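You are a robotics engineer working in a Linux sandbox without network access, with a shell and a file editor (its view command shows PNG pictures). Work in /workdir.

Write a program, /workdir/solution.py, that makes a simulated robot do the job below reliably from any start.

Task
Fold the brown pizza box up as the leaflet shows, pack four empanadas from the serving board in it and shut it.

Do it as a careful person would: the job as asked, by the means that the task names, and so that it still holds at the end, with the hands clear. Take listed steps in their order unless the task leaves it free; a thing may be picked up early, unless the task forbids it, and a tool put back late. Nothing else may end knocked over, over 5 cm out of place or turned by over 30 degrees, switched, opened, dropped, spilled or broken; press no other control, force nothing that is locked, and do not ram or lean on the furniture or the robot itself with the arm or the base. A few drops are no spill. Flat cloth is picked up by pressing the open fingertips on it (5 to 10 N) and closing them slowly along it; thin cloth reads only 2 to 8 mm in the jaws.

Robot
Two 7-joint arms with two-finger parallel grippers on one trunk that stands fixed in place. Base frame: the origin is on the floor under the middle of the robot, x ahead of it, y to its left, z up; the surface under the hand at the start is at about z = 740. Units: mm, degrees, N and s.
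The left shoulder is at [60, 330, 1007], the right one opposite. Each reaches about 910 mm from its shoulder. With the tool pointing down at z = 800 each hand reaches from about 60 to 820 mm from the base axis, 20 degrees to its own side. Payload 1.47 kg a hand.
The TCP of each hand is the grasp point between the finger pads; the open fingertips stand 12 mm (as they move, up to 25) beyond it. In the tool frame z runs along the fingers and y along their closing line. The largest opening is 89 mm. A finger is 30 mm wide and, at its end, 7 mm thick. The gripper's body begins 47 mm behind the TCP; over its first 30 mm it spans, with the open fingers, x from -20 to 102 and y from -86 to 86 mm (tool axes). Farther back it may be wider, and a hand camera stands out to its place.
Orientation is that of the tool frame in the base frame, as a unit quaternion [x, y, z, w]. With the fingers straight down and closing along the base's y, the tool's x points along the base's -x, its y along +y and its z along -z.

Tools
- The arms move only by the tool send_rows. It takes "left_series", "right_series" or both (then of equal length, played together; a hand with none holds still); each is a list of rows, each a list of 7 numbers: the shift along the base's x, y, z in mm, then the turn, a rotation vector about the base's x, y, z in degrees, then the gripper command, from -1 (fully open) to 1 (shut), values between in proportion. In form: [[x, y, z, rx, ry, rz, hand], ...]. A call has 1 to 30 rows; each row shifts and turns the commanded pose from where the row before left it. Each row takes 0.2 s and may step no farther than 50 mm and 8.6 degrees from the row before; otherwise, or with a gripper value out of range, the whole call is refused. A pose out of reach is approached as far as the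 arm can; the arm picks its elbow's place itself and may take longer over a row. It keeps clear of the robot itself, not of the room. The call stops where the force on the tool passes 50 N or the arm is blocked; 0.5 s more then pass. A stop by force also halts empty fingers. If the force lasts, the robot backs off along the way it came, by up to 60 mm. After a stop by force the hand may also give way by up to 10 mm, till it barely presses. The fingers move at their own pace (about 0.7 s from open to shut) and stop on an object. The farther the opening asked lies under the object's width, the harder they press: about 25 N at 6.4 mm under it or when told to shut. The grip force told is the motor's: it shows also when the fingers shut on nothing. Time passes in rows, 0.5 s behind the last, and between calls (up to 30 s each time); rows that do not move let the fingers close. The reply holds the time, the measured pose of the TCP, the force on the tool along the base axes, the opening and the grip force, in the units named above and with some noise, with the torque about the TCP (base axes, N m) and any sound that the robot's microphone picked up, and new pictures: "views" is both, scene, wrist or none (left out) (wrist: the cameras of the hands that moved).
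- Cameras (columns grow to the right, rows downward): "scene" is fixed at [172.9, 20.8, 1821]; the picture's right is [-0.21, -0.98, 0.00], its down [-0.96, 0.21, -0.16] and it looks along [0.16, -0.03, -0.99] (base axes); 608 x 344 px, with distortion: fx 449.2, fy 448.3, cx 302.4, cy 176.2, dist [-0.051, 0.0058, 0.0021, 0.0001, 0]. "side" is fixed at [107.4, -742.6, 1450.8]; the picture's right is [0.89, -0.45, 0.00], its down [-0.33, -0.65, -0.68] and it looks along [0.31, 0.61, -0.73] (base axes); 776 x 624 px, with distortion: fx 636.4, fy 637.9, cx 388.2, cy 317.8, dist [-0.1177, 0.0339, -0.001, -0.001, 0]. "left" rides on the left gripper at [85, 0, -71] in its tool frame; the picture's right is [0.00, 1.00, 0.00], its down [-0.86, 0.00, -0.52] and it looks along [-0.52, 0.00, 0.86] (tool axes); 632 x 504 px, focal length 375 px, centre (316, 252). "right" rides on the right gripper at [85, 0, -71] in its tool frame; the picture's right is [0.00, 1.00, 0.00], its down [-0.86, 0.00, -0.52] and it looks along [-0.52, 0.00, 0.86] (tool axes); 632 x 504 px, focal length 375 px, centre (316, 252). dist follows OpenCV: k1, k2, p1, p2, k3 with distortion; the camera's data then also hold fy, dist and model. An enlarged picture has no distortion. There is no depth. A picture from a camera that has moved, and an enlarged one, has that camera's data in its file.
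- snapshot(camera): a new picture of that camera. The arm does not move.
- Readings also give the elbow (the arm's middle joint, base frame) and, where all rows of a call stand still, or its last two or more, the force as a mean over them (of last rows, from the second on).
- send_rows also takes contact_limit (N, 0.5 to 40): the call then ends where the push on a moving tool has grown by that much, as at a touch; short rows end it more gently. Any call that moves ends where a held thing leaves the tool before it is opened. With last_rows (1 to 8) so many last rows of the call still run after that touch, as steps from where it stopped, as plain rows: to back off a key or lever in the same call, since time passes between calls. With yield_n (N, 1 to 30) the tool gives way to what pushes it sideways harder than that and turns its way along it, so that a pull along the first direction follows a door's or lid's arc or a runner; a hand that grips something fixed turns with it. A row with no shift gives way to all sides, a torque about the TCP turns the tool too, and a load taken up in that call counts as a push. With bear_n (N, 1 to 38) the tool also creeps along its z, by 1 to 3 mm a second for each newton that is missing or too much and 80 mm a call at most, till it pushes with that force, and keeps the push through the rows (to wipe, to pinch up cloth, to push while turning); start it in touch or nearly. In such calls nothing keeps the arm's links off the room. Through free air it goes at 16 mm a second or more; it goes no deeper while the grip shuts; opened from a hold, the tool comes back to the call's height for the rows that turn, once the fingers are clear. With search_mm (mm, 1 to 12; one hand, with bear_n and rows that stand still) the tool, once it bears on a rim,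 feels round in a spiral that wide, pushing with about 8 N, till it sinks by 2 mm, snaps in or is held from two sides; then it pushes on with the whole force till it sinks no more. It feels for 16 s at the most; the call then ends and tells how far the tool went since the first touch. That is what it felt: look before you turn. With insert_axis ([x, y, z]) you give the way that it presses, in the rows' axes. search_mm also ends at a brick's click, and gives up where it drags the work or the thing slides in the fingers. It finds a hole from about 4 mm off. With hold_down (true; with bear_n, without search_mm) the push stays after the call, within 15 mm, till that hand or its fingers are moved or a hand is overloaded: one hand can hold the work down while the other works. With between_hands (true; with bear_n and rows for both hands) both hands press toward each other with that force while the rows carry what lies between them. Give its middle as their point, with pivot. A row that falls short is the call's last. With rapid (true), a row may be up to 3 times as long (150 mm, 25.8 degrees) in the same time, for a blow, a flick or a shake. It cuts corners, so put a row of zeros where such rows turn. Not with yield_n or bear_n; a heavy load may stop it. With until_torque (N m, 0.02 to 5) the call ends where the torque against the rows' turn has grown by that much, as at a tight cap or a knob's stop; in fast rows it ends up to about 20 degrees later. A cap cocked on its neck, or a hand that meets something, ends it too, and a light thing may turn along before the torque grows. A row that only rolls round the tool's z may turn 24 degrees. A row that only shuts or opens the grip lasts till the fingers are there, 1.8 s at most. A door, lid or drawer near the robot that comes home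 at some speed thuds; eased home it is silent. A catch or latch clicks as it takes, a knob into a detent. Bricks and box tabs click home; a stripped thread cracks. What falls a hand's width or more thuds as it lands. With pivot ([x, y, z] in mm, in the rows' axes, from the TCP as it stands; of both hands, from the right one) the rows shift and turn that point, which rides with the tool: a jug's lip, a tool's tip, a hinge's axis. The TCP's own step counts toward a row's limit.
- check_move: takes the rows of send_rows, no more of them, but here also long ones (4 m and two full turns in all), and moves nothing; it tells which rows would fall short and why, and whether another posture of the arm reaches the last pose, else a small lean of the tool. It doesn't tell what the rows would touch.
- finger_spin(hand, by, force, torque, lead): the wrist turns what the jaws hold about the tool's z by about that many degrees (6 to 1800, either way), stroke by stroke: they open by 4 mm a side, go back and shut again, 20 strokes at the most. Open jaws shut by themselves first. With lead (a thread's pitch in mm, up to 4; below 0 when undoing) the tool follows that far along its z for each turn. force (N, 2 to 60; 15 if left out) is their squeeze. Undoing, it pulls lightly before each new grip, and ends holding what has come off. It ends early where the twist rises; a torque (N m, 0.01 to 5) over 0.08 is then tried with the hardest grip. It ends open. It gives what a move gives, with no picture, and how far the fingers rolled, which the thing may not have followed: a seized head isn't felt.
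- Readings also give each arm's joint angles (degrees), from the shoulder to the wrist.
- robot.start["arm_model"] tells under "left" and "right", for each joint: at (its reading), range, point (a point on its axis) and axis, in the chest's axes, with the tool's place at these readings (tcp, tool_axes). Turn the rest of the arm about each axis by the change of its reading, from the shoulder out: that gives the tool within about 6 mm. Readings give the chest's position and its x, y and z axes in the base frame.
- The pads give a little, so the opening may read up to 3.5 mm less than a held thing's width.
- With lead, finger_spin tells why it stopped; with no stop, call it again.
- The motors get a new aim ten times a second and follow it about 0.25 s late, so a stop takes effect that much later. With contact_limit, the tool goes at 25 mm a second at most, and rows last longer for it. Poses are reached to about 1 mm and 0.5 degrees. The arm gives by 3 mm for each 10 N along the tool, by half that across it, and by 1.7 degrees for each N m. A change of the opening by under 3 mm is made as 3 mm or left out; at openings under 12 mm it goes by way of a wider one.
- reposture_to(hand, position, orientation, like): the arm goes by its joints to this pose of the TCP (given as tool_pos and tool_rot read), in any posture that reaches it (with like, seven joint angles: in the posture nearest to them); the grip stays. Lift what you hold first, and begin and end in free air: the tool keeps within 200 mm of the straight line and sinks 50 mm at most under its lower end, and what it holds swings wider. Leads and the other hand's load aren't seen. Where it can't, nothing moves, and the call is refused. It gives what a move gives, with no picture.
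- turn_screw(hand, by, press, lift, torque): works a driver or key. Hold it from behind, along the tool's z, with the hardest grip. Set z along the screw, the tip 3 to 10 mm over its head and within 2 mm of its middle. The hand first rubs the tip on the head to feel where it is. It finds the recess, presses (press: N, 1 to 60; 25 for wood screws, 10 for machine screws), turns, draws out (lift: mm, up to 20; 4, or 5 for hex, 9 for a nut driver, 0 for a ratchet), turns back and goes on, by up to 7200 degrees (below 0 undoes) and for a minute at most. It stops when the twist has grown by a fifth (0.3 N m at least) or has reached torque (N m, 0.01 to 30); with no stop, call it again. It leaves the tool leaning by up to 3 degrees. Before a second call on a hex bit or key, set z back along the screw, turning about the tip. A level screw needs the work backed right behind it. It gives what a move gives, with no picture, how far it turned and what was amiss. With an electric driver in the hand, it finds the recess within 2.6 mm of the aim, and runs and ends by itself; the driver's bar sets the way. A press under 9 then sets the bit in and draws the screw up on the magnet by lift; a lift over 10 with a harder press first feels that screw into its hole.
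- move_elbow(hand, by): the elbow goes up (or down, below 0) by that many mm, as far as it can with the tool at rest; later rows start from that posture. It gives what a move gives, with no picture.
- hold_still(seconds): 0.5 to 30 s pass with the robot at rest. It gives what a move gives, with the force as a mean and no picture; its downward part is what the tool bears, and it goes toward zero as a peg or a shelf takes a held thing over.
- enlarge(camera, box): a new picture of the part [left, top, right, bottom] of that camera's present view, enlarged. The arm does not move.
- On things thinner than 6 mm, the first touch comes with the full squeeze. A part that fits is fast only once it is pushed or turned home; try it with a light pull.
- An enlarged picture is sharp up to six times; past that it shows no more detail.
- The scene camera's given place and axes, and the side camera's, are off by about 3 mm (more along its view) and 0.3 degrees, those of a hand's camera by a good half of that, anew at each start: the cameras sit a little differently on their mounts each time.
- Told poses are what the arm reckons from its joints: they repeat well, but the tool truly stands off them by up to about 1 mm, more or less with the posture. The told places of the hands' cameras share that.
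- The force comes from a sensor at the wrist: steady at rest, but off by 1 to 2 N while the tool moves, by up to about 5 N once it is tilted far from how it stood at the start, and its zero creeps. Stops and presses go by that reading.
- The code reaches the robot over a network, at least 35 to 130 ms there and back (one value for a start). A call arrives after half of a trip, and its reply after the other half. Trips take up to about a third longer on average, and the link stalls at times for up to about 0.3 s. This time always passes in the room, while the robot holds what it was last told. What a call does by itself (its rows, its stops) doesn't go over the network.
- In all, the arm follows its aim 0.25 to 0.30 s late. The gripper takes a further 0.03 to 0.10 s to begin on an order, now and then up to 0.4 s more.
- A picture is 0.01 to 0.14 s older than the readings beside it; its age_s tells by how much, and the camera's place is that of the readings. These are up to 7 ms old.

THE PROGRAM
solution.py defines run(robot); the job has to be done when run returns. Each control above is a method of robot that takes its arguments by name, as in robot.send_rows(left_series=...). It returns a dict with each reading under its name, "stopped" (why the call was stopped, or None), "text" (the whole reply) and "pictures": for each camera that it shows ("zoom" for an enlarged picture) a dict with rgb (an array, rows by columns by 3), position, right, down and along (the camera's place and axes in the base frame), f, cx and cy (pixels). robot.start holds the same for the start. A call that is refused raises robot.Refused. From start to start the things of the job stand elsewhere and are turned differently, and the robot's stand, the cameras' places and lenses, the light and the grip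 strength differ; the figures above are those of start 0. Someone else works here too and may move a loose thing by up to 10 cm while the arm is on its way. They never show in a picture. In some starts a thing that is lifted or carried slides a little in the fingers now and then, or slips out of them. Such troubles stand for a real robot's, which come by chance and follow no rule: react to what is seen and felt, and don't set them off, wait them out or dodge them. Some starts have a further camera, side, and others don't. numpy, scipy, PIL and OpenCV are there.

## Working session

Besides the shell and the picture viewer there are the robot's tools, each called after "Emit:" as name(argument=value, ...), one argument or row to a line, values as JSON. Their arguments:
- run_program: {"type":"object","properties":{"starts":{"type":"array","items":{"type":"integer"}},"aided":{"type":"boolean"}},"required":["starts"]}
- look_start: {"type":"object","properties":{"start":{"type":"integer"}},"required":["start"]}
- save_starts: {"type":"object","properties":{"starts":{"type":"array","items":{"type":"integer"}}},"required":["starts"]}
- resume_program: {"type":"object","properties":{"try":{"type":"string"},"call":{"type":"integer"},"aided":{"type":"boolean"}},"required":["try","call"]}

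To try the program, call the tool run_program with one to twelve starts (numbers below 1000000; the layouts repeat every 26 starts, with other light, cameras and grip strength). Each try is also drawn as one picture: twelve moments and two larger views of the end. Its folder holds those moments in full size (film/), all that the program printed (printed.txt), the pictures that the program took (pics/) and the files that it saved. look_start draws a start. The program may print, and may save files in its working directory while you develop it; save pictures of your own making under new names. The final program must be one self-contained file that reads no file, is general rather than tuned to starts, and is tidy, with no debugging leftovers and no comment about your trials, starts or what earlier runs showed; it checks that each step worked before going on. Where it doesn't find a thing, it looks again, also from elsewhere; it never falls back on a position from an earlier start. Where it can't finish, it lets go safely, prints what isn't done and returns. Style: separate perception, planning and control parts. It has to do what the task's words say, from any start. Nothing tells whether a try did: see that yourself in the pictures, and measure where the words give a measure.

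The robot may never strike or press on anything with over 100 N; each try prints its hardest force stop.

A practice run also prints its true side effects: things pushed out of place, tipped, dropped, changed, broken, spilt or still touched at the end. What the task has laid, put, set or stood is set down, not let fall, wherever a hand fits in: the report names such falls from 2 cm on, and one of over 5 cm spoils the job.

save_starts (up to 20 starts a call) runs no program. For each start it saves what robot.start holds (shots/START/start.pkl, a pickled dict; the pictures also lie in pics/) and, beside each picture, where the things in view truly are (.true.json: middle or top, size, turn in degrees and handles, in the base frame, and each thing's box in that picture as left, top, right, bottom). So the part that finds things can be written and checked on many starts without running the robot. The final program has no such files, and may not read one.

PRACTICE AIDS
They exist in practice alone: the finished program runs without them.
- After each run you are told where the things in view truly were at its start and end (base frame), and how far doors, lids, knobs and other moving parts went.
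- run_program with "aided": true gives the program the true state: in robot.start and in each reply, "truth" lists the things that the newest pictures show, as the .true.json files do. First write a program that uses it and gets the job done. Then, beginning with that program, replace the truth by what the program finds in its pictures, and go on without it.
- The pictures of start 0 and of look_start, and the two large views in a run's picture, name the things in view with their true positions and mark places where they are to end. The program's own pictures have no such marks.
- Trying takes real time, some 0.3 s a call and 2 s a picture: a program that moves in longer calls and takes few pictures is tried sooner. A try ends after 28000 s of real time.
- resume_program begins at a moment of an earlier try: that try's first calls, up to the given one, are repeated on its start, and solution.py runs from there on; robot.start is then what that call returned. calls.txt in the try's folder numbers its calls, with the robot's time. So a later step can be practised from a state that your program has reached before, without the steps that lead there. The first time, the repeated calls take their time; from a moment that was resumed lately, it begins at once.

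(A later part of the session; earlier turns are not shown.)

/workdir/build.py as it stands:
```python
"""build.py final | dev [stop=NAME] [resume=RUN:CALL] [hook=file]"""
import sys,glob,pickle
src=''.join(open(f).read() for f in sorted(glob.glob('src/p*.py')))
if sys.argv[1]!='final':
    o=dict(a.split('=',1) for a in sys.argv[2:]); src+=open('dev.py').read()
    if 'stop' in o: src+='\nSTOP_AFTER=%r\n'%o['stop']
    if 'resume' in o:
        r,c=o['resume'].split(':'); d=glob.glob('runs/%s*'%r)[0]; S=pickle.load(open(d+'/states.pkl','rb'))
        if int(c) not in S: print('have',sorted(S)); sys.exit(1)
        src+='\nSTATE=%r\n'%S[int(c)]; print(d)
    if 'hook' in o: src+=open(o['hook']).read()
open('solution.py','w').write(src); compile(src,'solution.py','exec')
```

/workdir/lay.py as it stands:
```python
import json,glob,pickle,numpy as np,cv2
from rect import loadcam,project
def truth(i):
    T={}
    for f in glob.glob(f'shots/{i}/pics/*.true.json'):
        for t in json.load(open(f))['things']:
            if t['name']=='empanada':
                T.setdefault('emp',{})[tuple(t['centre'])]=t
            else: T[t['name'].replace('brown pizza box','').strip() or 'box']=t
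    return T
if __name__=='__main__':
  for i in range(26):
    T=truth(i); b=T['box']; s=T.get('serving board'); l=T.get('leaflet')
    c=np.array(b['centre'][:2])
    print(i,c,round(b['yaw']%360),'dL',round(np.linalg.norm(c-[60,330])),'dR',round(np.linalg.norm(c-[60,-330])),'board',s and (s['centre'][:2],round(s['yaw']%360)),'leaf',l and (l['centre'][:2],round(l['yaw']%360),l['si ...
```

Emit:
resume_program(
  try="057_start149",
  call=386,
  aided=true,
)

```text
start 149: the program ran to its end; ended at 842 s after 63 calls; force stops 0; side effects: none; picture: runs/065_start149/film.png
truly, at the start (base frame, mm): brown pizza box middle [427.0, -194.0, 741.0], turned -176.0 degrees; empanada middle [566.0, 108.0, 766.0], turned -102.0 degrees; brown pizza box inside top [427.0, -195.0, 743.0], turned -176.0 degrees; empanada middle [641.0, 92.0, 766.0], turned -95.0 degrees; empanada middle [490.0, 108.0, 766.0], turned -93.0 degrees; empanada middle [717.0, 88.0, 766.0], turned -100.0 degrees; serving board middle [601.0, 99.0, 746.0], turned -97.0 degrees; brown pizza box inner wall middle [416.0, -34.0, 741.0], turned to -0.0 degrees (shut 90.0, open 0.0); brown pizza box wall top middle [418.0, -61.0, 741.0], turned to -0.0 degrees (shut 90.0, open 0.0); brown pizza box front wall middle [420.0, -88.0, 741.0], turned to -0.0 degrees (shut 90.0, open 0.0); brown pizza box back wall middle [435.0, -299.0, 741.0], turned to -0.0 degrees (shut 90.0, open 0.0); brown pizza box left front ear middle [565.0, -76.0, 741.0], turned to -0.0 degrees (shut 90.0, open 0.0); brown pizza box right side middle [282.0, -204.0, 741.0], turned to 0.0 degrees (shut 90.0, open 0.0); brown pizza box left side middle [573.0, -183.0, 741.0], turned to 0.0 degrees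 (shut 90.0, open 0.0); brown pizza box right front ear middle [274.0, -97.0, 741.0], turned to -0.0 degrees (shut 90.0, open 0.0); brown pizza box right back ear middle [290.0, -309.0, 741.0], turned to 0.0 degrees (shut 90.0, open 0.0)
truly, at the end (base frame, mm): brown pizza box lid middle [431.0, -183.0, 790.0], turned to 92.4 degrees (shut 90.0, open 0.0); brown pizza box back wall middle [434.0, -258.0, 766.0], turned to 87.3 degrees (shut 90.0, open 0.0)
truly, parts that move: brown pizza box inner wall turns from 90 (shut) to 0 (open) degrees: -0 at the start, -0 to 96.4 on the way, 95.7 at the end; brown pizza box wall top turns from 90 (shut) to 0 (open) degrees: -0 at the start, -0 to 83.4 on the way, 83.4 at the end; brown pizza box front wall turns from 90 (shut) to 0 (open) degrees: -0 at the start, -0 to 89.4 on the way, 89.4 at the end; brown pizza box back wall turns from 90 (shut) to 0 (open) degrees: -0 at the start, -0 to 90.5 on the way, 87.3 at the end; brown pizza box left front ear turns from 90 (shut) to 0 (open) degrees: -0 at the start, -0 to -0 on the way, -0 at the end; brown pizza box right side turns from 90 (shut) to 0 (open) degrees: 0 at the start, 0 to 89.1 on the way, 89.1 at the end; brown pizza box left side turns from 90 (shut) to 0 (open) degrees: 0 at the start, 0 to 89.1 on the way, 89.1 at the end; brown pizza box right front ear turns from 90 (shut) to 0 (open) degrees: -0 at the start, -0 to -0 on the way, -0 at the end
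Trouble with shutting the box: the flap has caught on the front wall
The box is packed and shut.
```

```bash
cd /workdir; sed -n '/PRINT Trouble/,$p' runs/065_start149/log.txt | cut -c1-150 | sed 's/ o0.0//g' | grep -v travel | tail -n +8 | head -50; cp /tmp/solution_057.py solution.py
```

```text
426 t802 send*5 m<shut<hook |r [25 147 40] F[-0 -0 0] 
     bw 49.7 ld 44.7 flap 48.8 crease [100.9 190.9] tip [68.9 214.9] top 83.4 front [424.0, -90.0, 766.0]
427 t803 send*2 m<shut<hook |r [25 132 40] F[0 -0 1] 
     bw 50.0 ld 44.7 flap 48.8 crease [99.9 191.0] tip [67.8 214.8] top 83.4 front None
428 t806 send*8 m<shut<hook |l [24 -96 17] F[-1 -0 -0] 
     bw 50.0 ld 44.6 flap 48.8 crease [100.2 191.0] tip [68.1 214.9] top 83.4 front [424.0, -91.0, 766.0]
429 t808 send*10 m<shut<hook |r [25 88 53] F[0 4 3] nbe=90 fbe=90 bw=90 lid=56 
     bw 90.5 ld 55.7 flap 48.7 crease [-46.1 134.9] tip [-84.8 124.6] top 83.4 front [424.0, -90.0, 766.0]
430 t810 send*5 m<shut<hook |r [25 60 59] F[0 2 2] flap=48 lid=71 
     bw 90.5 ld 71.0 flap 48.5 crease [-64.1 98.3] tip [-98.7 78.3] top 83.4 front [424.0, -90.0, 766.0]
431 t811 send*5 m<shut<hook |r [25 30 73] F[0 1 1] lid=68 
     bw 90.5 ld 68.4 flap 48.5 crease [-61.8 104.8] tip [-97.3 86.4] top 83.4 front [424.0, -91.0, 766.0]
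432 t814 send*6 m<shut<hook |l [-24 -204 167] F[-1 0 -0] lid=69 
     bw 90.1 ld 68.9 flap 48.5 crease [-61.5 104.6] tip [-97.0 86.1] top 83.4 front [424.0, -91.0, 766.0]
   support 0.99 against 2 agree 207
  433 look box(428.7 -171.8 183.9) nbe=87 fbe=85 nw=90 fw=90 flap=74 bw=90 lid=69 || nbe=90 fbe=90 nw=90 flap=48 bw=90 lid=69
435 t816 send*3 m<tuck_flap<shut<hook |l [-25 -126 80] F[-1 -0 -0] 
     bw 89.8 ld 69.2 flap 48.5 crease [-61.3 104.6] tip [-96.7 86.1] top 83.4 front [424.0, -91.0, 766.0]
436 t819 send*10 m<tuck_flap<shut<hook |l [-25 -82 57] F[-1 -4 0] nbe=89 fw=90 flap=95 bw=85 lid=74 
     bw 85.1 ld 74.1 flap 94.6 crease [-57.5 103.9] tip [-68.7 65.5] top 83.4 front [425.0, -91.0, 766.0]
437 t820 send*3 m<tuck_flap<shut<hook |l [-26 -77 56] F[-2 -4 -0] flap=102 
     bw 85.1 ld 74.1 flap 102.3 crease [-57.5 103.9] tip [-63.4 64.3] top 83.4 front [425.0, -91.0, 766.0]
438 t822 send*5 m<tuck_flap<shut<hook |l [-24 -78 54] F[-1 -4 -0] |r [24 27 65] F[1 3 7] flap=103 bw=86 lid=81 
     bw 86.2 ld 81.0 flap 103.0 crease [-64.6 83.5] tip [-64.5 43.5] top 83.4 front [426.0, -93.0, 766.0]
439 t824 send*5 m<tuck_flap<shut<hook |l [-25 -85 56] F[-1 0 -0] |r [25 25 56] F[-1 -0 4] fw=89 flap=90 bw=87 lid=89 
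     bw 87.0 ld 88.7 flap 89.7 crease [-68.6 61.1] tip [-71.9 21.2] top 83.4 front [427.0, -94.0, 766.0]
440 t826 send*10 m<press_lid_home<shut<hook |l [-25 -55 101] F[-1 -0 -0] fbe=89 
     bw 87.0 ld 89.0 flap 89.6 crease [-68.7 60.3] tip [-71.8 20.4] top 83.4 front [427.0, -94.0, 766.0]
441 t831 send*19 m<press_lid_home<shut<hook |l [-25 -56 54] F[-2 -0 1] nbe=90 nw=89 fw=89 flap=87 lid=92 
     bw 87.3 ld 92.2 flap 87.4 crease [-69.3 51.0] tip [-71.5 11.0] top 83.4 front [427.0, -94.0, 766.0]
442 t834 send*11 m<press_lid_home<shut<hook |l [-24 -164 176] F[-1 0 -0] |r [25 150 190] F[-0 -0 0] fbe=90 
     bw 87.3 ld 92.4 flap 87.2 crease [-69.3 50.4] tip [-71.5 10.5] top 83.4 front [427.0, -94.0, 766.0]
   support 1.00 against 0 agree 617
  448 survey box(430.4 -174.5 182.5) nbe=83 fbe=83 nw=90 fw=90 flap=88 bw=88 lid=91 || nbe=90 fbe=90 bw=87 lid=92
PRINT The box is packed and shut.
```

```bash
cd /workdir
timeout 300 python3 dry.py 2 4 19 2>&1 | tail -12 | cut -c1-200
python3 build.py final && cp solution.py /tmp/solution_066.py && rm -rf /tmp/src_066 && cp -r src /tmp/src_066; awk 'length>120{print FILENAME": "FNR}' solution.py; python3 -m pyflakes solution.py 2>&1 | head; grep -n "open(\|pickle\|truth" solution.py | head; diff /tmp/solution_057.py solution.py | grep -c '^[<>]'
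```

```text
2 foot 666 t=693 283 near s>(430,-100,188) lid>(370,-150,196) {'joint': (5, 'back ears in'), 'arms': (122, 'shutting box')} 
4 foot 713 t=726 298 far si>(440,-180,184) back e>(450,-210,196) lid>(390,-190,188) {'joint': (5, 'near side up'), 'arms': (122, 'shutting box')} 
19 foot 751 t=724 298 near s>(460,-170,180) front>(410,-200,184) packin>(410,-170,184) {'joint': (4, 'back ears in'), 'reach': (-17, 'packing empanada 4'), 'arms': (122, 'shutting box')} 
python3.13: No module named pyflakes
90
```

Emit:
run_program(
  starts=[158,160,162,164,166,168,170,171,173,174,175,176],
)

```text
start 158: the program ran to its end; ended at 777 s after 394 calls; force stops 0; side effects: none; picture: runs/066_start158/film.png
truly, at the start (base frame, mm): brown pizza box middle [370.0, -91.0, 741.0], turned 178.0 degrees; empanada middle [529.0, 251.0, 766.0], turned 107.0 degrees; brown pizza box inside top [370.0, -93.0, 743.0], turned 178.0 degrees; empanada middle [308.0, 194.0, 766.0], turned 100.0 degrees; empanada middle [457.0, 226.0, 766.0], turned 98.0 degrees; empanada middle [381.0, 216.0, 766.0], turned 105.0 degrees; red rack hub middle [360.0, 780.0, 754.0], turned -90.0 degrees; brown pizza box back wall middle [367.0, -197.0, 741.0], turned to -0.0 degrees (shut 90.0, open 0.0); brown pizza box front wall middle [373.0, 14.0, 741.0], turned to -0.0 degrees (shut 90.0, open 0.0); brown pizza box left side middle [516.0, -96.0, 741.0], turned to 0.0 degrees (shut 90.0, open 0.0); brown pizza box wall top middle [374.0, 42.0, 741.0], turned to -0.0 degrees (shut 90.0, open 0.0); brown pizza box right side middle [224.0, -87.0, 741.0], turned to 0.0 degrees (shut 90.0, open 0.0); upper rack foot middle [380.0, 880.0, 754.0], turned -90.0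 degrees; brown pizza box left back ear middle [512.0, -201.0, 741.0], turned to 0.0 degrees (shut 90.0, open 0.0); brown pizza box right back ear middle [222.0, -192.0, 741.0], turned to 0.0 degrees (shut 90.0, open 0.0); brown pizza box inner wall middle [375.0, 68.0, 741.0], turned to -0.0 degrees (shut 90.0, open 0.0)
truly, at the end (base frame, mm): brown pizza box middle [393.0, -204.0, 741.0], turned -170.0 degrees; empanada middle [444.0, -171.0, 757.0], turned -171.0 degrees; brown pizza box inside top [393.0, -206.0, 743.0], turned -170.0 degrees; empanada middle [337.0, -189.0, 757.0], turned -171.0 degrees; empanada middle [454.0, -233.0, 757.0], turned -171.0 degrees; empanada middle [348.0, -250.0, 757.0], turned -171.0 degrees; brown pizza box lid middle [394.0, -211.0, 789.0], turned to 92.9 degrees (shut 90.0, open 0.0); brown pizza box back wall middle [406.0, -286.0, 766.0], turned to 87.4 degrees (shut 90.0, open 0.0); brown pizza box right back ear middle [312.0, -297.0, 766.0], turned to 89.4 degrees (shut 90.0, open 0.0); brown pizza box left back ear middle [499.0, -266.0, 766.0], turned to 89.4 degrees (shut 90.0, open 0.0); serving board middle [421.0, 222.0, 746.0], turned 103.0 degrees; brown pizza box wall top middle [379.0, -127.0, 790.0], turned to 81.9 degrees (shut 90.0, open 0.0); brown pizza box right lid wing middle [278.0, -228.0, 771.0], turned to 90.1 degrees (shut 90.0, open 0.0); brown pizza box left lid wing middle [508.0, -189.0, 771.0], turned to 90.6 degrees (shut 90.0, open 0.0)
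truly, parts that move: brown pizza box back wall turns from 90 (shut) to 0 (open) degrees: -0 at the start, -0 to 90.5 on the way, 87.4 at the end; brown pizza box front wall turns from 90 (shut) to 0 (open) degrees: -0 at the start, -0 to 90.8 on the way, 89.4 at the end; brown pizza box left side turns from 90 (shut) to 0 (open) degrees: 0 at the start, 0 to 160.7 on the way, 89.8 at the end; brown pizza box wall top turns from 90 (shut) to 0 (open) degrees: -0 at the start, -1.2 to 98.1 on the way, 81.9 at the end; brown pizza box right side turns from 90 (shut) to 0 (open) degrees: 0 at the start, 0 to 160.9 on the way, 89.3 at the end; brown pizza box left back ear turns from 90 (shut) to 0 (open) degrees: 0 at the start, -76.9 to 165.9 on the way, 89.4 at the end; brown pizza box right back ear turns from 90 (shut) to 0 (open) degrees: 0 at the start, -77.6 to 163.2 on the way, 89.4 at the end; brown pizza box inner wall turns from 90 (shut) to 0 (open) degrees: -0 at the start, -1.3 to 109.5 on the way, 97.2 at the end
The box is packed and shut.

start 160: the program ran to its end; ended at 764 s after 394 calls; force stops 0; side effects: none; picture: runs/066_start160/film.png
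truly, at the start (base frame, mm): brown pizza box middle [492.0, -173.0, 741.0], turned 174.0 degrees; empanada middle [417.0, 116.0, 766.0], turned -81.0 degrees; brown pizza box inside top [491.0, -175.0, 743.0], turned 174.0 degrees; empanada middle [565.0, 151.0, 766.0], turned -79.0 degrees; empanada middle [345.0, 89.0, 766.0], turned -72.0 degrees; empanada middle [492.0, 127.0, 766.0], turned -74.0 degrees; serving board middle [453.0, 120.0, 746.0], turned -76.0 degrees; brown pizza box right side middle [347.0, -157.0, 741.0], turned to 0.0 degrees (shut 90.0, open 0.0); brown pizza box front wall middle [503.0, -68.0, 741.0], turned to -0.0 degrees (shut 90.0, open 0.0); brown pizza box back wall middle [480.0, -278.0, 741.0], turned to -0.0 degrees (shut 90.0, open 0.0); brown pizza box inner wall middle [509.0, -14.0, 741.0], turned to -0.0 degrees (shut 90.0, open 0.0); brown pizza box right front ear middle [358.0, -51.0, 741.0], turned to -0.0 degrees (shut 90.0, open 0.0); brown pizza box wall top middle [506.0, -41.0, 741.0], turned to -0.0 degrees (shut 90.0, open 0.0); brown pizza box right back ear middle [336.0, -262.0, 741.0], turned to 0.0 degrees (shut 90.0, open 0.0); brown pizza box left side middle [636.0, -188.0, 741.0], turned to 0.0 degrees (shut 90.0, open 0.0); brown pizza box lid middle [470.0, -378.0, 741.0], turned to 0.0 degrees (shut 90.0, open 0.0)
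truly, at the end (base frame, mm): brown pizza box middle [391.0, -193.0, 741.0], turned -173.0 degrees; empanada middle [444.0, -161.0, 757.0], turned 7.0 degrees; brown pizza box inside top [391.0, -195.0, 743.0], turned -173.0 degrees; empanada middle [336.0, -175.0, 757.0], turned 7.0 degrees; empanada middle [450.0, -224.0, 757.0], turned 7.0 degrees; empanada middle [346.0, -238.0, 757.0], turned 7.0 degrees; brown pizza box lid middle [392.0, -200.0, 789.0], turned to 92.9 degrees (shut 90.0, open 0.0); brown pizza box back wall middle [402.0, -275.0, 766.0], turned to 87.4 degrees (shut 90.0, open 0.0); brown pizza box left back ear middle [495.0, -259.0, 766.0], turned to 89.6 degrees (shut 90.0, open 0.0); brown pizza box right back ear middle [307.0, -283.0, 766.0], turned to 89.6 degrees (shut 90.0, open 0.0); serving board middle [453.0, 120.0, 746.0], turned -76.0 degrees
truly, parts that move: brown pizza box right side turns from 90 (shut) to 0 (open) degrees: 0 at the start, 0 to 161.2 on the way, 89.2 at the end; brown pizza box front wall turns from 90 (shut) to 0 (open) degrees: -0 at the start, -0 to 90.8 on the way, 89.5 at the end; brown pizza box back wall turns from 90 (shut) to 0 (open) degrees: -0 at the start, -0.1 to 90.5 on the way, 87.4 at the end; brown pizza box inner wall turns from 90 (shut) to 0 (open) degrees: -0 at the start, -0 to 109 on the way, 97.4 at the end; brown pizza box right front ear turns from 90 (shut) to 0 (open) degrees: -0 at the start, -78.9 to 167.4 on the way, 89.6 at the end; brown pizza box wall top turns from 90 (shut) to 0 (open) degrees: -0 at the start, -0.1 to 98.4 on the way, 81.6 at the end; brown pizza box right back ear turns from 90 (shut) to 0 (open) degrees: 0 at the start, -78.9 to 164.4 on the way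, 89.6 at the end; brown pizza box left side turns from 90 (shut) to 0 (open) degrees: 0 at the start, 0 to 160.5 on the way, 89.2 at the end
The box is packed and shut.

start 162: the program ran to its end; ended at 801 s after 409 calls; force stops 0; side effects: none; picture: runs/066_start162/film.png
truly, at the start (base frame, mm): brown pizza box middle [432.0, -252.0, 741.0], turned -179.0 degrees; empanada middle [337.0, 186.0, 766.0], turned 62.0 degrees; brown pizza box inside top [432.0, -253.0, 743.0], turned -179.0 degrees; empanada middle [546.0, 95.0, 766.0], turned 69.0 degrees; empanada middle [473.0, 119.0, 766.0], turned 60.0 degrees; empanada middle [408.0, 158.0, 766.0], turned 67.0 degrees; brown pizza box left side middle [577.0, -248.0, 741.0], turned to 0.0 degrees (shut 90.0, open 0.0); brown pizza box back wall middle [434.0, -357.0, 741.0], turned to -0.0 degrees (shut 90.0, open 0.0); brown pizza box front wall middle [429.0, -146.0, 741.0], turned to -0.0 degrees (shut 90.0, open 0.0); brown pizza box left back ear middle [580.0, -353.0, 741.0], turned to 0.0 degrees (shut 90.0, open 0.0); brown pizza box left front ear middle [575.0, -141.0, 741.0], turned to -0.0 degrees (shut 90.0, open 0.0); brown pizza box wall top middle [428.0, -118.0, 741.0], turned to -0.0 degrees (shut 90.0, open 0.0); serving board middle [443.0, 139.0, 746.0], turned 65.0 degrees; leaflet middle [746.0, -237.0, 873.0], turned -91.0 degrees; brown pizza box inner wall middle [428.0, -92.0, 741.0], turned to -0.0 degrees (shut 90.0, open 0.0); brown pizza box right side middle [286.0, -255.0, 741.0], turned to 0.0 degrees (shut 90.0, open 0.0)
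truly, at the end (base frame, mm): brown pizza box middle [395.0, -183.0, 741.0], turned -172.0 degrees; empanada middle [443.0, -151.0, 757.0], turned 8.0 degrees; brown pizza box inside top [395.0, -185.0, 743.0], turned -172.0 degrees; empanada middle [341.0, -165.0, 757.0], turned -173.0 degrees; empanada middle [458.0, -213.0, 757.0], turned -172.0 degrees; empanada middle [345.0, -227.0, 757.0], turned 8.0 degrees; brown pizza box lid middle [396.0, -190.0, 789.0], turned to 93.1 degrees (shut 90.0, open 0.0); brown pizza box back wall middle [406.0, -265.0, 766.0], turned to 87.4 degrees (shut 90.0, open 0.0); brown pizza box left back ear middle [499.0, -248.0, 766.0], turned to 89.5 degrees (shut 90.0, open 0.0); brown pizza box right back ear middle [311.0, -274.0, 766.0], turned to 89.5 degrees (shut 90.0, open 0.0); serving board middle [443.0, 139.0, 746.0], turned 65.0 degrees
truly, parts that move: brown pizza box left side turns from 90 (shut) to 0 (open) degrees: 0 at the start, 0 to 160.3 on the way, 89.3 at the end; brown pizza box back wall turns from 90 (shut) to 0 (open) degrees: -0 at the start, -0 to 90.5 on the way, 87.4 at the end; brown pizza box front wall turns from 90 (shut) to 0 (open) degrees: -0 at the start, -0 to 90.8 on the way, 89.4 at the end; brown pizza box left back ear turns from 90 (shut) to 0 (open) degrees: 0 at the start, -75.6 to 168.3 on the way, 89.5 at the end; brown pizza box left front ear turns from 90 (shut) to 0 (open) degrees: -0 at the start, -75.6 to 166.7 on the way, 89.6 at the end; brown pizza box wall top turns from 90 (shut) to 0 (open) degrees: -0 at the start, -0.1 to 97.9 on the way, 82.6 at the end; brown pizza box inner wall turns from 90 (shut) to 0 (open) degrees: -0 at the start, -1.4 to 108.5 on the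 way, 96.5 at the end; brown pizza box right side turns from 90 (shut) to 0 (open) degrees: 0 at the start, 0 to 160.8 on the way, 89.3 at the end
The box is packed and shut.

start 164: the program ran to its end; ended at 757 s after 402 calls; force stops 0; side effects: none; picture: runs/066_start164/film.png
truly, at the start (base frame, mm): brown pizza box middle [415.0, -231.0, 741.0], turned -180.0 degrees; empanada middle [468.0, 252.0, 766.0], turned 35.0 degrees; brown pizza box inside top [415.0, -233.0, 743.0], turned -180.0 degrees; empanada middle [559.0, 131.0, 766.0], turned 33.0 degrees; empanada middle [612.0, 76.0, 766.0], turned 42.0 degrees; empanada middle [518.0, 195.0, 766.0], turned 40.0 degrees; serving board middle [541.0, 162.0, 746.0], turned 38.0 degrees; brown pizza box front wall middle [415.0, -125.0, 741.0], turned to -0.0 degrees (shut 90.0, open 0.0); brown pizza box wall top middle [415.0, -98.0, 741.0], turned to -0.0 degrees (shut 90.0, open 0.0); brown pizza box inner wall middle [415.0, -71.0, 741.0], turned to -0.0 degrees (shut 90.0, open 0.0); brown pizza box back wall middle [415.0, -337.0, 741.0], turned to -0.0 degrees (shut 90.0, open 0.0); brown pizza box left side middle [561.0, -231.0, 741.0], turned to 0.0 degrees (shut 90.0, open 0.0); brown pizza box right side middle [270.0, -231.0, 741.0], turned to 0.0 degrees (shut 90.0, open 0.0); brown pizza box left front ear middle [561.0, -123.0, 741.0], turned to -0.0 degrees (shut 90.0, open 0.0); brown pizza box right front ear middle [270.0, -124.0, 741.0], turned to -0.0 degrees (shut 90.0, open 0.0); brown pizza box left back ear middle [561.0, -336.0, 741.0], turned to 0.0 degrees (shut 90.0, open 0.0)
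truly, at the end (base frame, mm): brown pizza box middle [392.0, -193.0, 741.0], turned -172.0 degrees; empanada middle [441.0, -160.0, 757.0], turned 8.0 degrees; brown pizza box inside top [392.0, -194.0, 743.0], turned -172.0 degrees; empanada middle [331.0, -174.0, 757.0], turned 9.0 degrees; empanada middle [448.0, -224.0, 757.0], turned 8.0 degrees; empanada middle [341.0, -236.0, 757.0], turned 7.0 degrees; brown pizza box lid middle [393.0, -200.0, 789.0], turned to 92.8 degrees (shut 90.0, open 0.0); brown pizza box back wall middle [403.0, -275.0, 766.0], turned to 87.4 degrees (shut 90.0, open 0.0); brown pizza box left back ear middle [496.0, -258.0, 766.0], turned to 89.4 degrees (shut 90.0, open 0.0); brown pizza box right back ear middle [308.0, -283.0, 766.0], turned to 89.4 degrees (shut 90.0, open 0.0)
truly, parts that move: brown pizza box front wall turns from 90 (shut) to 0 (open) degrees: -0 at the start, -0.1 to 90.8 on the way, 89.4 at the end; brown pizza box wall top turns from 90 (shut) to 0 (open) degrees: -0 at the start, -1.6 to 97.9 on the way, 83.3 at the end; brown pizza box inner wall turns from 90 (shut) to 0 (open) degrees: -0 at the start, -1.2 to 108.6 on the way, 95.7 at the end; brown pizza box back wall turns from 90 (shut) to 0 (open) degrees: -0 at the start, -0 to 90.5 on the way, 87.4 at the end; brown pizza box left side turns from 90 (shut) to 0 (open) degrees: 0 at the start, 0 to 161.2 on the way, 89.7 at the end; brown pizza box right side turns from 90 (shut) to 0 (open) degrees: 0 at the start, 0 to 161.3 on the way, 89.2 at the end; brown pizza box left front ear turns from 90 (shut) to 0 (open) degrees: -0 at the start, -78.8 to 167 on the way, 89.6 at the end; brown pizza box right front ear turns from 90 (shut) to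 0 (open) degrees: -0 at the start, -78.9 to 168.8 on the way, 89.6 at the end
The box is packed and shut.

start 166: the program ran to its end; ended at 916 s after 474 calls; force stops 0; side effects: none; picture: runs/066_start166/film.png
truly, at the start (base frame, mm): brown pizza box middle [422.0, -211.0, 741.0], turned 179.0 degrees; empanada middle [331.0, 89.0, 766.0], turned -91.0 degrees; brown pizza box inside top [422.0, -213.0, 743.0], turned 179.0 degrees; empanada middle [408.0, 91.0, 766.0], turned -100.0 degrees; empanada middle [483.0, 76.0, 766.0], turned -93.0 degrees; empanada middle [559.0, 74.0, 766.0], turned -98.0 degrees; serving board middle [443.0, 83.0, 746.0], turned -95.0 degrees; brown pizza box front wall middle [423.0, -106.0, 741.0], turned to -0.0 degrees (shut 90.0, open 0.0); brown pizza box wall top middle [423.0, -78.0, 741.0], turned to -0.0 degrees (shut 90.0, open 0.0); brown pizza box back wall middle [421.0, -317.0, 741.0], turned to -0.0 degrees (shut 90.0, open 0.0); brown pizza box right side middle [276.0, -210.0, 741.0], turned to 0.0 degrees (shut 90.0, open 0.0); brown pizza box inner wall middle [423.0, -51.0, 741.0], turned to -0.0 degrees (shut 90.0, open 0.0); brown pizza box left side middle [567.0, -213.0, 741.0], turned to 0.0 degrees (shut 90.0, open 0.0); brown pizza box right front ear middle [277.0, -102.0, 741.0], turned to -0.0 degrees (shut 90.0, open 0.0); brown pizza box left front ear middle [568.0, -105.0, 741.0], turned to -0.0 degrees (shut 90.0, open 0.0); brown pizza box right back ear middle [275.0, -315.0, 741.0], turned to 0.0 degrees (shut 90.0, open 0.0)
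truly, at the end (base frame, mm): brown pizza box middle [391.0, -190.0, 741.0], turned -176.0 degrees; empanada middle [445.0, -158.0, 757.0], turned 4.0 degrees; brown pizza box inside top [391.0, -191.0, 743.0], turned -176.0 degrees; empanada middle [338.0, -167.0, 757.0], turned 3.0 degrees; empanada middle [451.0, -222.0, 757.0], turned 3.0 degrees; empanada middle [343.0, -230.0, 757.0], turned 3.0 degrees; brown pizza box lid middle [391.0, -197.0, 788.0], turned to 93.3 degrees (shut 90.0, open 0.0); brown pizza box back wall middle [396.0, -272.0, 766.0], turned to 87.4 degrees (shut 90.0, open 0.0); brown pizza box left back ear middle [491.0, -261.0, 766.0], turned to 89.4 degrees (shut 90.0, open 0.0); brown pizza box right back ear middle [302.0, -274.0, 766.0], turned to 89.4 degrees (shut 90.0, open 0.0); serving board middle [443.0, 83.0, 746.0], turned -95.0 degrees
truly, parts that move: brown pizza box front wall turns from 90 (shut) to 0 (open) degrees: -0 at the start, -0 to 90.7 on the way, 89.4 at the end; brown pizza box wall top turns from 90 (shut) to 0 (open) degrees: -0 at the start, -0.6 to 98 on the way, 83.9 at the end; brown pizza box back wall turns from 90 (shut) to 0 (open) degrees: -0 at the start, -0 to 90.5 on the way, 87.4 at the end; brown pizza box right side turns from 90 (shut) to 0 (open) degrees: 0 at the start, 0 to 161.4 on the way, 89.7 at the end; brown pizza box inner wall turns from 90 (shut) to 0 (open) degrees: -0 at the start, -0.7 to 108.6 on the way, 95.1 at the end; brown pizza box left side turns from 90 (shut) to 0 (open) degrees: 0 at the start, 0 to 161.4 on the way, 89.5 at the end; brown pizza box right front ear turns from 90 (shut) to 0 (open) degrees: -0 at the start, -78.9 to 167.9 on the way, 89.6 at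 the end; brown pizza box left front ear turns from 90 (shut) to 0 (open) degrees: -0 at the start, -78.9 to 165.8 on the way, 89.6 at the end
The box is packed and shut.

start 168: the program ran to its end; ended at 771 s after 413 calls; force stops 0; side effects: none; picture: runs/066_start168/film.png
truly, at the start (base frame, mm): brown pizza box middle [547.0, -271.0, 741.0], turned -168.0 degrees; empanada middle [619.0, 118.0, 766.0], turned -130.0 degrees; brown pizza box inside top [548.0, -272.0, 743.0], turned -168.0 degrees; empanada middle [499.0, 212.0, 766.0], turned -132.0 degrees; empanada middle [433.0, 250.0, 766.0], turned -123.0 degrees; empanada middle [556.0, 160.0, 766.0], turned -125.0 degrees; serving board middle [525.0, 186.0, 746.0], turned -127.0 degrees; brown pizza box back wall middle [570.0, -374.0, 741.0], turned to -0.0 degrees (shut 90.0, open 0.0); brown pizza box front wall middle [525.0, -167.0, 741.0], turned to -0.0 degrees (shut 90.0, open 0.0); brown pizza box left side middle [690.0, -240.0, 741.0], turned to 0.0 degrees (shut 90.0, open 0.0); brown pizza box wall top middle [519.0, -140.0, 741.0], turned to -0.0 degrees (shut 90.0, open 0.0); brown pizza box right side middle [405.0, -302.0, 741.0], turned to 0.0 degrees (shut 90.0, open 0.0); brown pizza box left back ear middle [712.0, -343.0, 741.0], turned to 0.0 degrees (shut 90.0, open 0.0); brown pizza box inner wall middle [513.0, -114.0, 741.0], turned to -0.0 degrees (shut 90.0, open 0.0); brown pizza box right back ear middle [427.0, -404.0, 741.0], turned to 0.0 degrees (shut 90.0, open 0.0); brown pizza box left front ear middle [667.0, -135.0, 741.0], turned to -0.0 degrees (shut 90.0, open 0.0)
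truly, at the end (base frame, mm): brown pizza box middle [473.0, -113.0, 741.0], turned 180.0 degrees; empanada middle [526.0, -87.0, 757.0], turned -179.0 degrees; brown pizza box inside top [473.0, -114.0, 743.0], turned 180.0 degrees; empanada middle [418.0, -87.0, 757.0], turned -179.0 degrees; empanada middle [524.0, -149.0, 757.0], turned -179.0 degrees; empanada middle [418.0, -149.0, 757.0], turned -180.0 degrees; serving board middle [525.0, 186.0, 746.0], turned -127.0 degrees; brown pizza box back wall middle [472.0, -195.0, 766.0], turned to 87.8 degrees (shut 90.0, open 0.0); brown pizza box wall top middle [473.0, -34.0, 790.0], turned to 82.8 degrees (shut 90.0, open 0.0); brown pizza box left back ear middle [567.0, -191.0, 766.0], turned to 89.4 degrees (shut 90.0, open 0.0); brown pizza box lid middle [473.0, -119.0, 789.0], turned to 92.4 degrees (shut 90.0, open 0.0)
truly, parts that move: brown pizza box back wall turns from 90 (shut) to 0 (open) degrees: -0 at the start, -0 to 90.5 on the way, 87.8 at the end; brown pizza box front wall turns from 90 (shut) to 0 (open) degrees: -0 at the start, -0 to 90.6 on the way, 89.4 at the end; brown pizza box left side turns from 90 (shut) to 0 (open) degrees: 0 at the start, 0 to 161.1 on the way, 89.5 at the end; brown pizza box wall top turns from 90 (shut) to 0 (open) degrees: -0 at the start, -1.3 to 97.6 on the way, 82.8 at the end; brown pizza box right side turns from 90 (shut) to 0 (open) degrees: 0 at the start, 0 to 160.9 on the way, 89.2 at the end; brown pizza box left back ear turns from 90 (shut) to 0 (open) degrees: 0 at the start, -78.7 to 164.7 on the way, 89.4 at the end; brown pizza box inner wall turns from 90 (shut) to 0 (open) degrees: -0 at the start, -1 to 108.7 on the way, 96.3 at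 the end; brown pizza box right back ear turns from 90 (shut) to 0 (open) degrees: 0 at the start, -77.5 to 163.4 on the way, 89.4 at the end
The box is packed and shut.

start 170: the program ran to its end; ended at 732 s after 379 calls; force stops 0; side effects: none; picture: runs/066_start170/film.png
truly, at the start (base frame, mm): brown pizza box middle [530.0, -222.0, 741.0], turned -180.0 degrees; empanada middle [684.0, 45.0, 766.0], turned -137.0 degrees; brown pizza box inside top [530.0, -223.0, 743.0], turned -180.0 degrees; empanada middle [517.0, 200.0, 766.0], turned -130.0 degrees; empanada middle [577.0, 153.0, 766.0], turned -139.0 degrees; empanada middle [626.0, 95.0, 766.0], turned -132.0 degrees; brown pizza box right front ear middle [384.0, -115.0, 741.0], turned to -0.0 degrees (shut 90.0, open 0.0); brown pizza box front wall middle [529.0, -116.0, 741.0], turned to -0.0 degrees (shut 90.0, open 0.0); brown pizza box wall top middle [529.0, -89.0, 741.0], turned to -0.0 degrees (shut 90.0, open 0.0); brown pizza box right side middle [384.0, -222.0, 741.0], turned to 0.0 degrees (shut 90.0, open 0.0); brown pizza box inner wall middle [529.0, -62.0, 741.0], turned to -0.0 degrees (shut 90.0, open 0.0); brown pizza box right back ear middle [384.0, -327.0, 741.0], turned to 0.0 degrees (shut 90.0, open 0.0); brown pizza box back wall middle [530.0, -328.0, 741.0], turned to -0.0 degrees (shut 90.0, open 0.0); serving board middle [600.0, 125.0, 746.0], turned -134.0 degrees; brown pizza box left front ear middle [675.0, -114.0, 741.0], turned to -0.0 degrees (shut 90.0, open 0.0); brown pizza box left side middle [675.0, -222.0, 741.0], turned to 0.0 degrees (shut 90.0, open 0.0)
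truly, at the end (base frame, mm): brown pizza box middle [471.0, -112.0, 741.0], turned 180.0 degrees; empanada middle [524.0, -85.0, 757.0], turned 179.0 degrees; brown pizza box inside top [471.0, -114.0, 743.0], turned 180.0 degrees; empanada middle [417.0, -86.0, 757.0], turned -180.0 degrees; empanada middle [523.0, -150.0, 757.0], turned 180.0 degrees; empanada middle [414.0, -150.0, 757.0], turned 180.0 degrees; brown pizza box back wall middle [470.0, -195.0, 766.0], turned to 87.4 degrees (shut 90.0, open 0.0); brown pizza box wall top middle [471.0, -34.0, 790.0], turned to 83.2 degrees (shut 90.0, open 0.0); brown pizza box left back ear middle [565.0, -191.0, 766.0], turned to 89.4 degrees (shut 90.0, open 0.0)
truly, parts that move: brown pizza box right front ear turns from 90 (shut) to 0 (open) degrees: -0 at the start, -78.9 to 168 on the way, 89.6 at the end; brown pizza box front wall turns from 90 (shut) to 0 (open) degrees: -0 at the start, -0 to 90.7 on the way, 89.4 at the end; brown pizza box wall top turns from 90 (shut) to 0 (open) degrees: -0 at the start, -0 to 97.8 on the way, 83.2 at the end; brown pizza box right side turns from 90 (shut) to 0 (open) degrees: 0 at the start, 0 to 161.3 on the way, 89.3 at the end; brown pizza box inner wall turns from 90 (shut) to 0 (open) degrees: -0 at the start, -0 to 108.9 on the way, 95.9 at the end; brown pizza box right back ear turns from 90 (shut) to 0 (open) degrees: 0 at the start, -78.9 to 166.1 on the way, 89.5 at the end; brown pizza box back wall turns from 90 (shut) to 0 (open) degrees: -0 at the start, -0 to 90.5 on the way, 87.4 at the end; brown pizza box left front ear turns from 90 (shut) to 0 (open) degrees: -0 at the start, -78.4 to 168.3 on the way, 89.6 at the end
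The box is packed and shut.

start 171: the program ran to its end; ended at 772 s after 395 calls; force stops 0; side effects: none; picture: runs/066_start171/film.png
truly, at the start (base frame, mm): brown pizza box middle [424.0, -174.0, 741.0], turned -175.0 degrees; empanada middle [411.0, 253.0, 766.0], turned -144.0 degrees; brown pizza box inside top [424.0, -176.0, 743.0], turned -175.0 degrees; empanada middle [355.0, 305.0, 766.0], turned -135.0 degrees; empanada middle [455.0, 190.0, 766.0], turned -137.0 degrees; empanada middle [508.0, 136.0, 766.0], turned -142.0 degrees; brown pizza box left side middle [569.0, -161.0, 741.0], turned to 0.0 degrees (shut 90.0, open 0.0); brown pizza box left back ear middle [578.0, -266.0, 741.0], turned to 0.0 degrees (shut 90.0, open 0.0); leaflet middle [773.0, -250.0, 873.0], turned -90.0 degrees; brown pizza box left front ear middle [560.0, -54.0, 741.0], turned to -0.0 degrees (shut 90.0, open 0.0); brown pizza box back wall middle [434.0, -279.0, 741.0], turned to -0.0 degrees (shut 90.0, open 0.0); brown pizza box left lid wing middle [578.0, -370.0, 741.0], turned to 0.0 degrees (shut 90.0, open 0.0); brown pizza box front wall middle [415.0, -68.0, 741.0], turned to -0.0 degrees (shut 90.0, open 0.0); brown pizza box lid middle [442.0, -379.0, 741.0], turned to 0.0 degrees (shut 90.0, open 0.0); brown pizza box wall top middle [412.0, -41.0, 741.0], turned to -0.0 degrees (shut 90.0, open 0.0); serving board middle [431.0, 223.0, 746.0], turned -139.0 degrees
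truly, at the end (base frame, mm): brown pizza box middle [390.0, -201.0, 741.0], turned -172.0 degrees; brown pizza box inside top [390.0, -203.0, 743.0], turned -172.0 degrees; empanada middle [333.0, -184.0, 757.0], turned -171.0 degrees; empanada middle [448.0, -232.0, 757.0], turned -171.0 degrees; empanada middle [342.0, -247.0, 757.0], turned -171.0 degrees; brown pizza box lid middle [391.0, -208.0, 789.0], turned to 92.9 degrees (shut 90.0, open 0.0); brown pizza box back wall middle [402.0, -283.0, 766.0], turned to 87.4 degrees (shut 90.0, open 0.0); brown pizza box left back ear middle [495.0, -266.0, 765.0], turned to 89.4 degrees (shut 90.0, open 0.0); brown pizza box right back ear middle [308.0, -292.0, 766.0], turned to 89.5 degrees (shut 90.0, open 0.0); serving board middle [431.0, 223.0, 746.0], turned -139.0 degrees; brown pizza box wall top middle [379.0, -124.0, 790.0], turned to 84.9 degrees (shut 90.0, open 0.0); brown pizza box left lid wing middle [506.0, -189.0, 771.0], turned to 92.9 degrees (shut 90.0, open 0.0); brown pizza box right lid wing middle [275.0, -222.0, 771.0], turned to 90.0 degrees (shut 90.0, open 0.0)
truly, parts that move: brown pizza box left side turns from 90 (shut) to 0 (open) degrees: 0 at the start, 0 to 161.1 on the way, 90.1 at the end; brown pizza box left back ear turns from 90 (shut) to 0 (open) degrees: 0 at the start, -78.6 to 166 on the way, 89.4 at the end; brown pizza box left front ear turns from 90 (shut) to 0 (open) degrees: -0 at the start, -78.6 to 167.2 on the way, 89.6 at the end; brown pizza box back wall turns from 90 (shut) to 0 (open) degrees: -0 at the start, -0.1 to 90.5 on the way, 87.4 at the end; brown pizza box left lid wing turns from 90 (shut) to 0 (open) degrees: 0 at the start, 0 to 172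 on the way, 92.9 at the end; brown pizza box front wall turns from 90 (shut) to 0 (open) degrees: -0 at the start, -0 to 90.7 on the way, 89.4 at the end; brown pizza box lid turns from 90 (shut) to 0 (open) degrees: 0 at the start, 0 to 92.9 on the way, 92.9 at the end; brown pizza box wall top turns from 90 (shut) to 0 (open) degrees: -0 at the start, -1.5 to 97.8 on the way, 84.9 at the end
The box is packed and shut.

start 173: the program ran to its end; ended at 728 s after 386 calls; force stops 0; side effects: none; picture: runs/066_start173/film.png
truly, at the start (base frame, mm): brown pizza box middle [451.0, -56.0, 741.0], turned 163.0 degrees; empanada middle [684.0, 237.0, 766.0], turned 94.0 degrees; brown pizza box inside top [451.0, -57.0, 743.0], turned 163.0 degrees; empanada middle [608.0, 228.0, 766.0], turned 85.0 degrees; empanada middle [456.0, 230.0, 766.0], turned 87.0 degrees; empanada middle [532.0, 235.0, 766.0], turned 92.0 degrees; brown pizza box back wall middle [420.0, -157.0, 741.0], turned to -0.0 degrees (shut 90.0, open 0.0); brown pizza box lid middle [389.0, -253.0, 741.0], turned to -0.0 degrees (shut 90.0, open 0.0); brown pizza box left back ear middle [558.0, -200.0, 741.0], turned to 0.0 degrees (shut 90.0, open 0.0); brown pizza box left side middle [590.0, -99.0, 741.0], turned to 0.0 degrees (shut 90.0, open 0.0); brown pizza box right back ear middle [281.0, -113.0, 741.0], turned to 0.0 degrees (shut 90.0, open 0.0); brown pizza box right side middle [312.0, -12.0, 741.0], turned to 0.0 degrees (shut 90.0, open 0.0); brown pizza box left lid wing middle [518.0, -296.0, 741.0], turned to 0.0 degrees (shut 90.0, open 0.0); brown pizza box front wall middle [483.0, 45.0, 741.0], turned to -0.0 degrees (shut 90.0, open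 0.0); brown pizza box right lid wing middle [259.0, -215.0, 741.0], turned to 0.0 degrees (shut 90.0, open 0.0); brown pizza box wall top middle [491.0, 71.0, 741.0], turned to -0.0 degrees (shut 90.0, open 0.0)
truly, at the end (base frame, mm): brown pizza box middle [457.0, -84.0, 741.0], turned -176.0 degrees; empanada middle [511.0, -57.0, 757.0], turned -176.0 degrees; brown pizza box inside top [457.0, -86.0, 743.0], turned -176.0 degrees; empanada middle [405.0, -65.0, 757.0], turned -176.0 degrees; empanada middle [516.0, -120.0, 757.0], turned -176.0 degrees; empanada middle [407.0, -127.0, 757.0], turned -176.0 degrees; brown pizza box wall top middle [452.0, -6.0, 790.0], turned to 82.3 degrees (shut 90.0, open 0.0)
truly, parts that move: brown pizza box back wall turns from 90 (shut) to 0 (open) degrees: -0 at the start, -0 to 90.5 on the way, 87.4 at the end; brown pizza box lid turns from 90 (shut) to 0 (open) degrees: -0 at the start, -0 to 93 on the way, 93 at the end; brown pizza box left back ear turns from 90 (shut) to 0 (open) degrees: 0 at the start, -77.4 to 163.6 on the way, 89.4 at the end; brown pizza box left side turns from 90 (shut) to 0 (open) degrees: 0 at the start, 0 to 160.8 on the way, 89.4 at the end; brown pizza box right back ear turns from 90 (shut) to 0 (open) degrees: 0 at the start, -78 to 163.8 on the way, 89.6 at the end; brown pizza box right side turns from 90 (shut) to 0 (open) degrees: 0 at the start, 0 to 161 on the way, 89.3 at the end; brown pizza box left lid wing turns from 90 (shut) to 0 (open) degrees: 0 at the start, -0.2 to 172 on the way, 89.7 at the end; brown pizza box front wall turns from 90 (shut) to 0 (open) degrees: -0 at the start, -0.2 to 90.8 on the way, 89.4 at the end
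The box is packed and shut.

start 174: the program ran to its end; ended at 755 s after 386 calls; force stops 0; side effects: none; picture: runs/066_start174/film.png
truly, at the start (base frame, mm): brown pizza box middle [461.0, -176.0, 741.0], turned -147.0 degrees; empanada middle [573.0, 198.0, 766.0], turned -117.0 degrees; brown pizza box inside top [462.0, -178.0, 743.0], turned -147.0 degrees; empanada middle [712.0, 137.0, 766.0], turned -115.0 degrees; empanada middle [640.0, 162.0, 766.0], turned -110.0 degrees; empanada middle [499.0, 219.0, 766.0], turned -108.0 degrees; serving board middle [604.0, 180.0, 746.0], turned -112.0 degrees; brown pizza box front wall middle [403.0, -88.0, 741.0], turned to -0.0 degrees (shut 90.0, open 0.0); brown pizza box wall top middle [388.0, -65.0, 741.0], turned to -0.0 degrees (shut 90.0, open 0.0); brown pizza box inner wall middle [373.0, -42.0, 741.0], turned to -0.0 degrees (shut 90.0, open 0.0); brown pizza box back wall middle [519.0, -264.0, 741.0], turned to -0.0 degrees (shut 90.0, open 0.0); brown pizza box right side middle [339.0, -256.0, 741.0], turned to 0.0 degrees (shut 90.0, open 0.0); brown pizza box left side middle [583.0, -96.0, 741.0], turned to 0.0 degrees (shut 90.0, open 0.0); brown pizza box right front ear middle [280.0, -166.0, 741.0], turned to -0.0 degrees (shut 90.0, open 0.0); brown pizza box left front ear middle [524.0, -6.0, 741.0], turned to -0.0 degrees (shut 90.0, open 0.0); brown pizza box right back ear middle [397.0, -344.0, 741.0], turned to 0.0 degrees (shut 90.0, open 0.0)
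truly, at the end (base frame, mm): brown pizza box middle [471.0, -112.0, 741.0], turned 180.0 degrees; empanada middle [525.0, -86.0, 757.0], turned -178.0 degrees; brown pizza box inside top [471.0, -113.0, 743.0], turned 180.0 degrees; empanada middle [415.0, -86.0, 757.0], turned -180.0 degrees; empanada middle [524.0, -150.0, 757.0], turned 180.0 degrees; empanada middle [416.0, -148.0, 757.0], turned -180.0 degrees; brown pizza box back wall middle [470.0, -194.0, 766.0], turned to 87.4 degrees (shut 90.0, open 0.0); brown pizza box wall top middle [471.0, -33.0, 790.0], turned to 82.4 degrees (shut 90.0, open 0.0); brown pizza box left back ear middle [565.0, -191.0, 765.0], turned to 89.4 degrees (shut 90.0, open 0.0); brown pizza box lid middle [471.0, -119.0, 789.0], turned to 92.7 degrees (shut 90.0, open 0.0)
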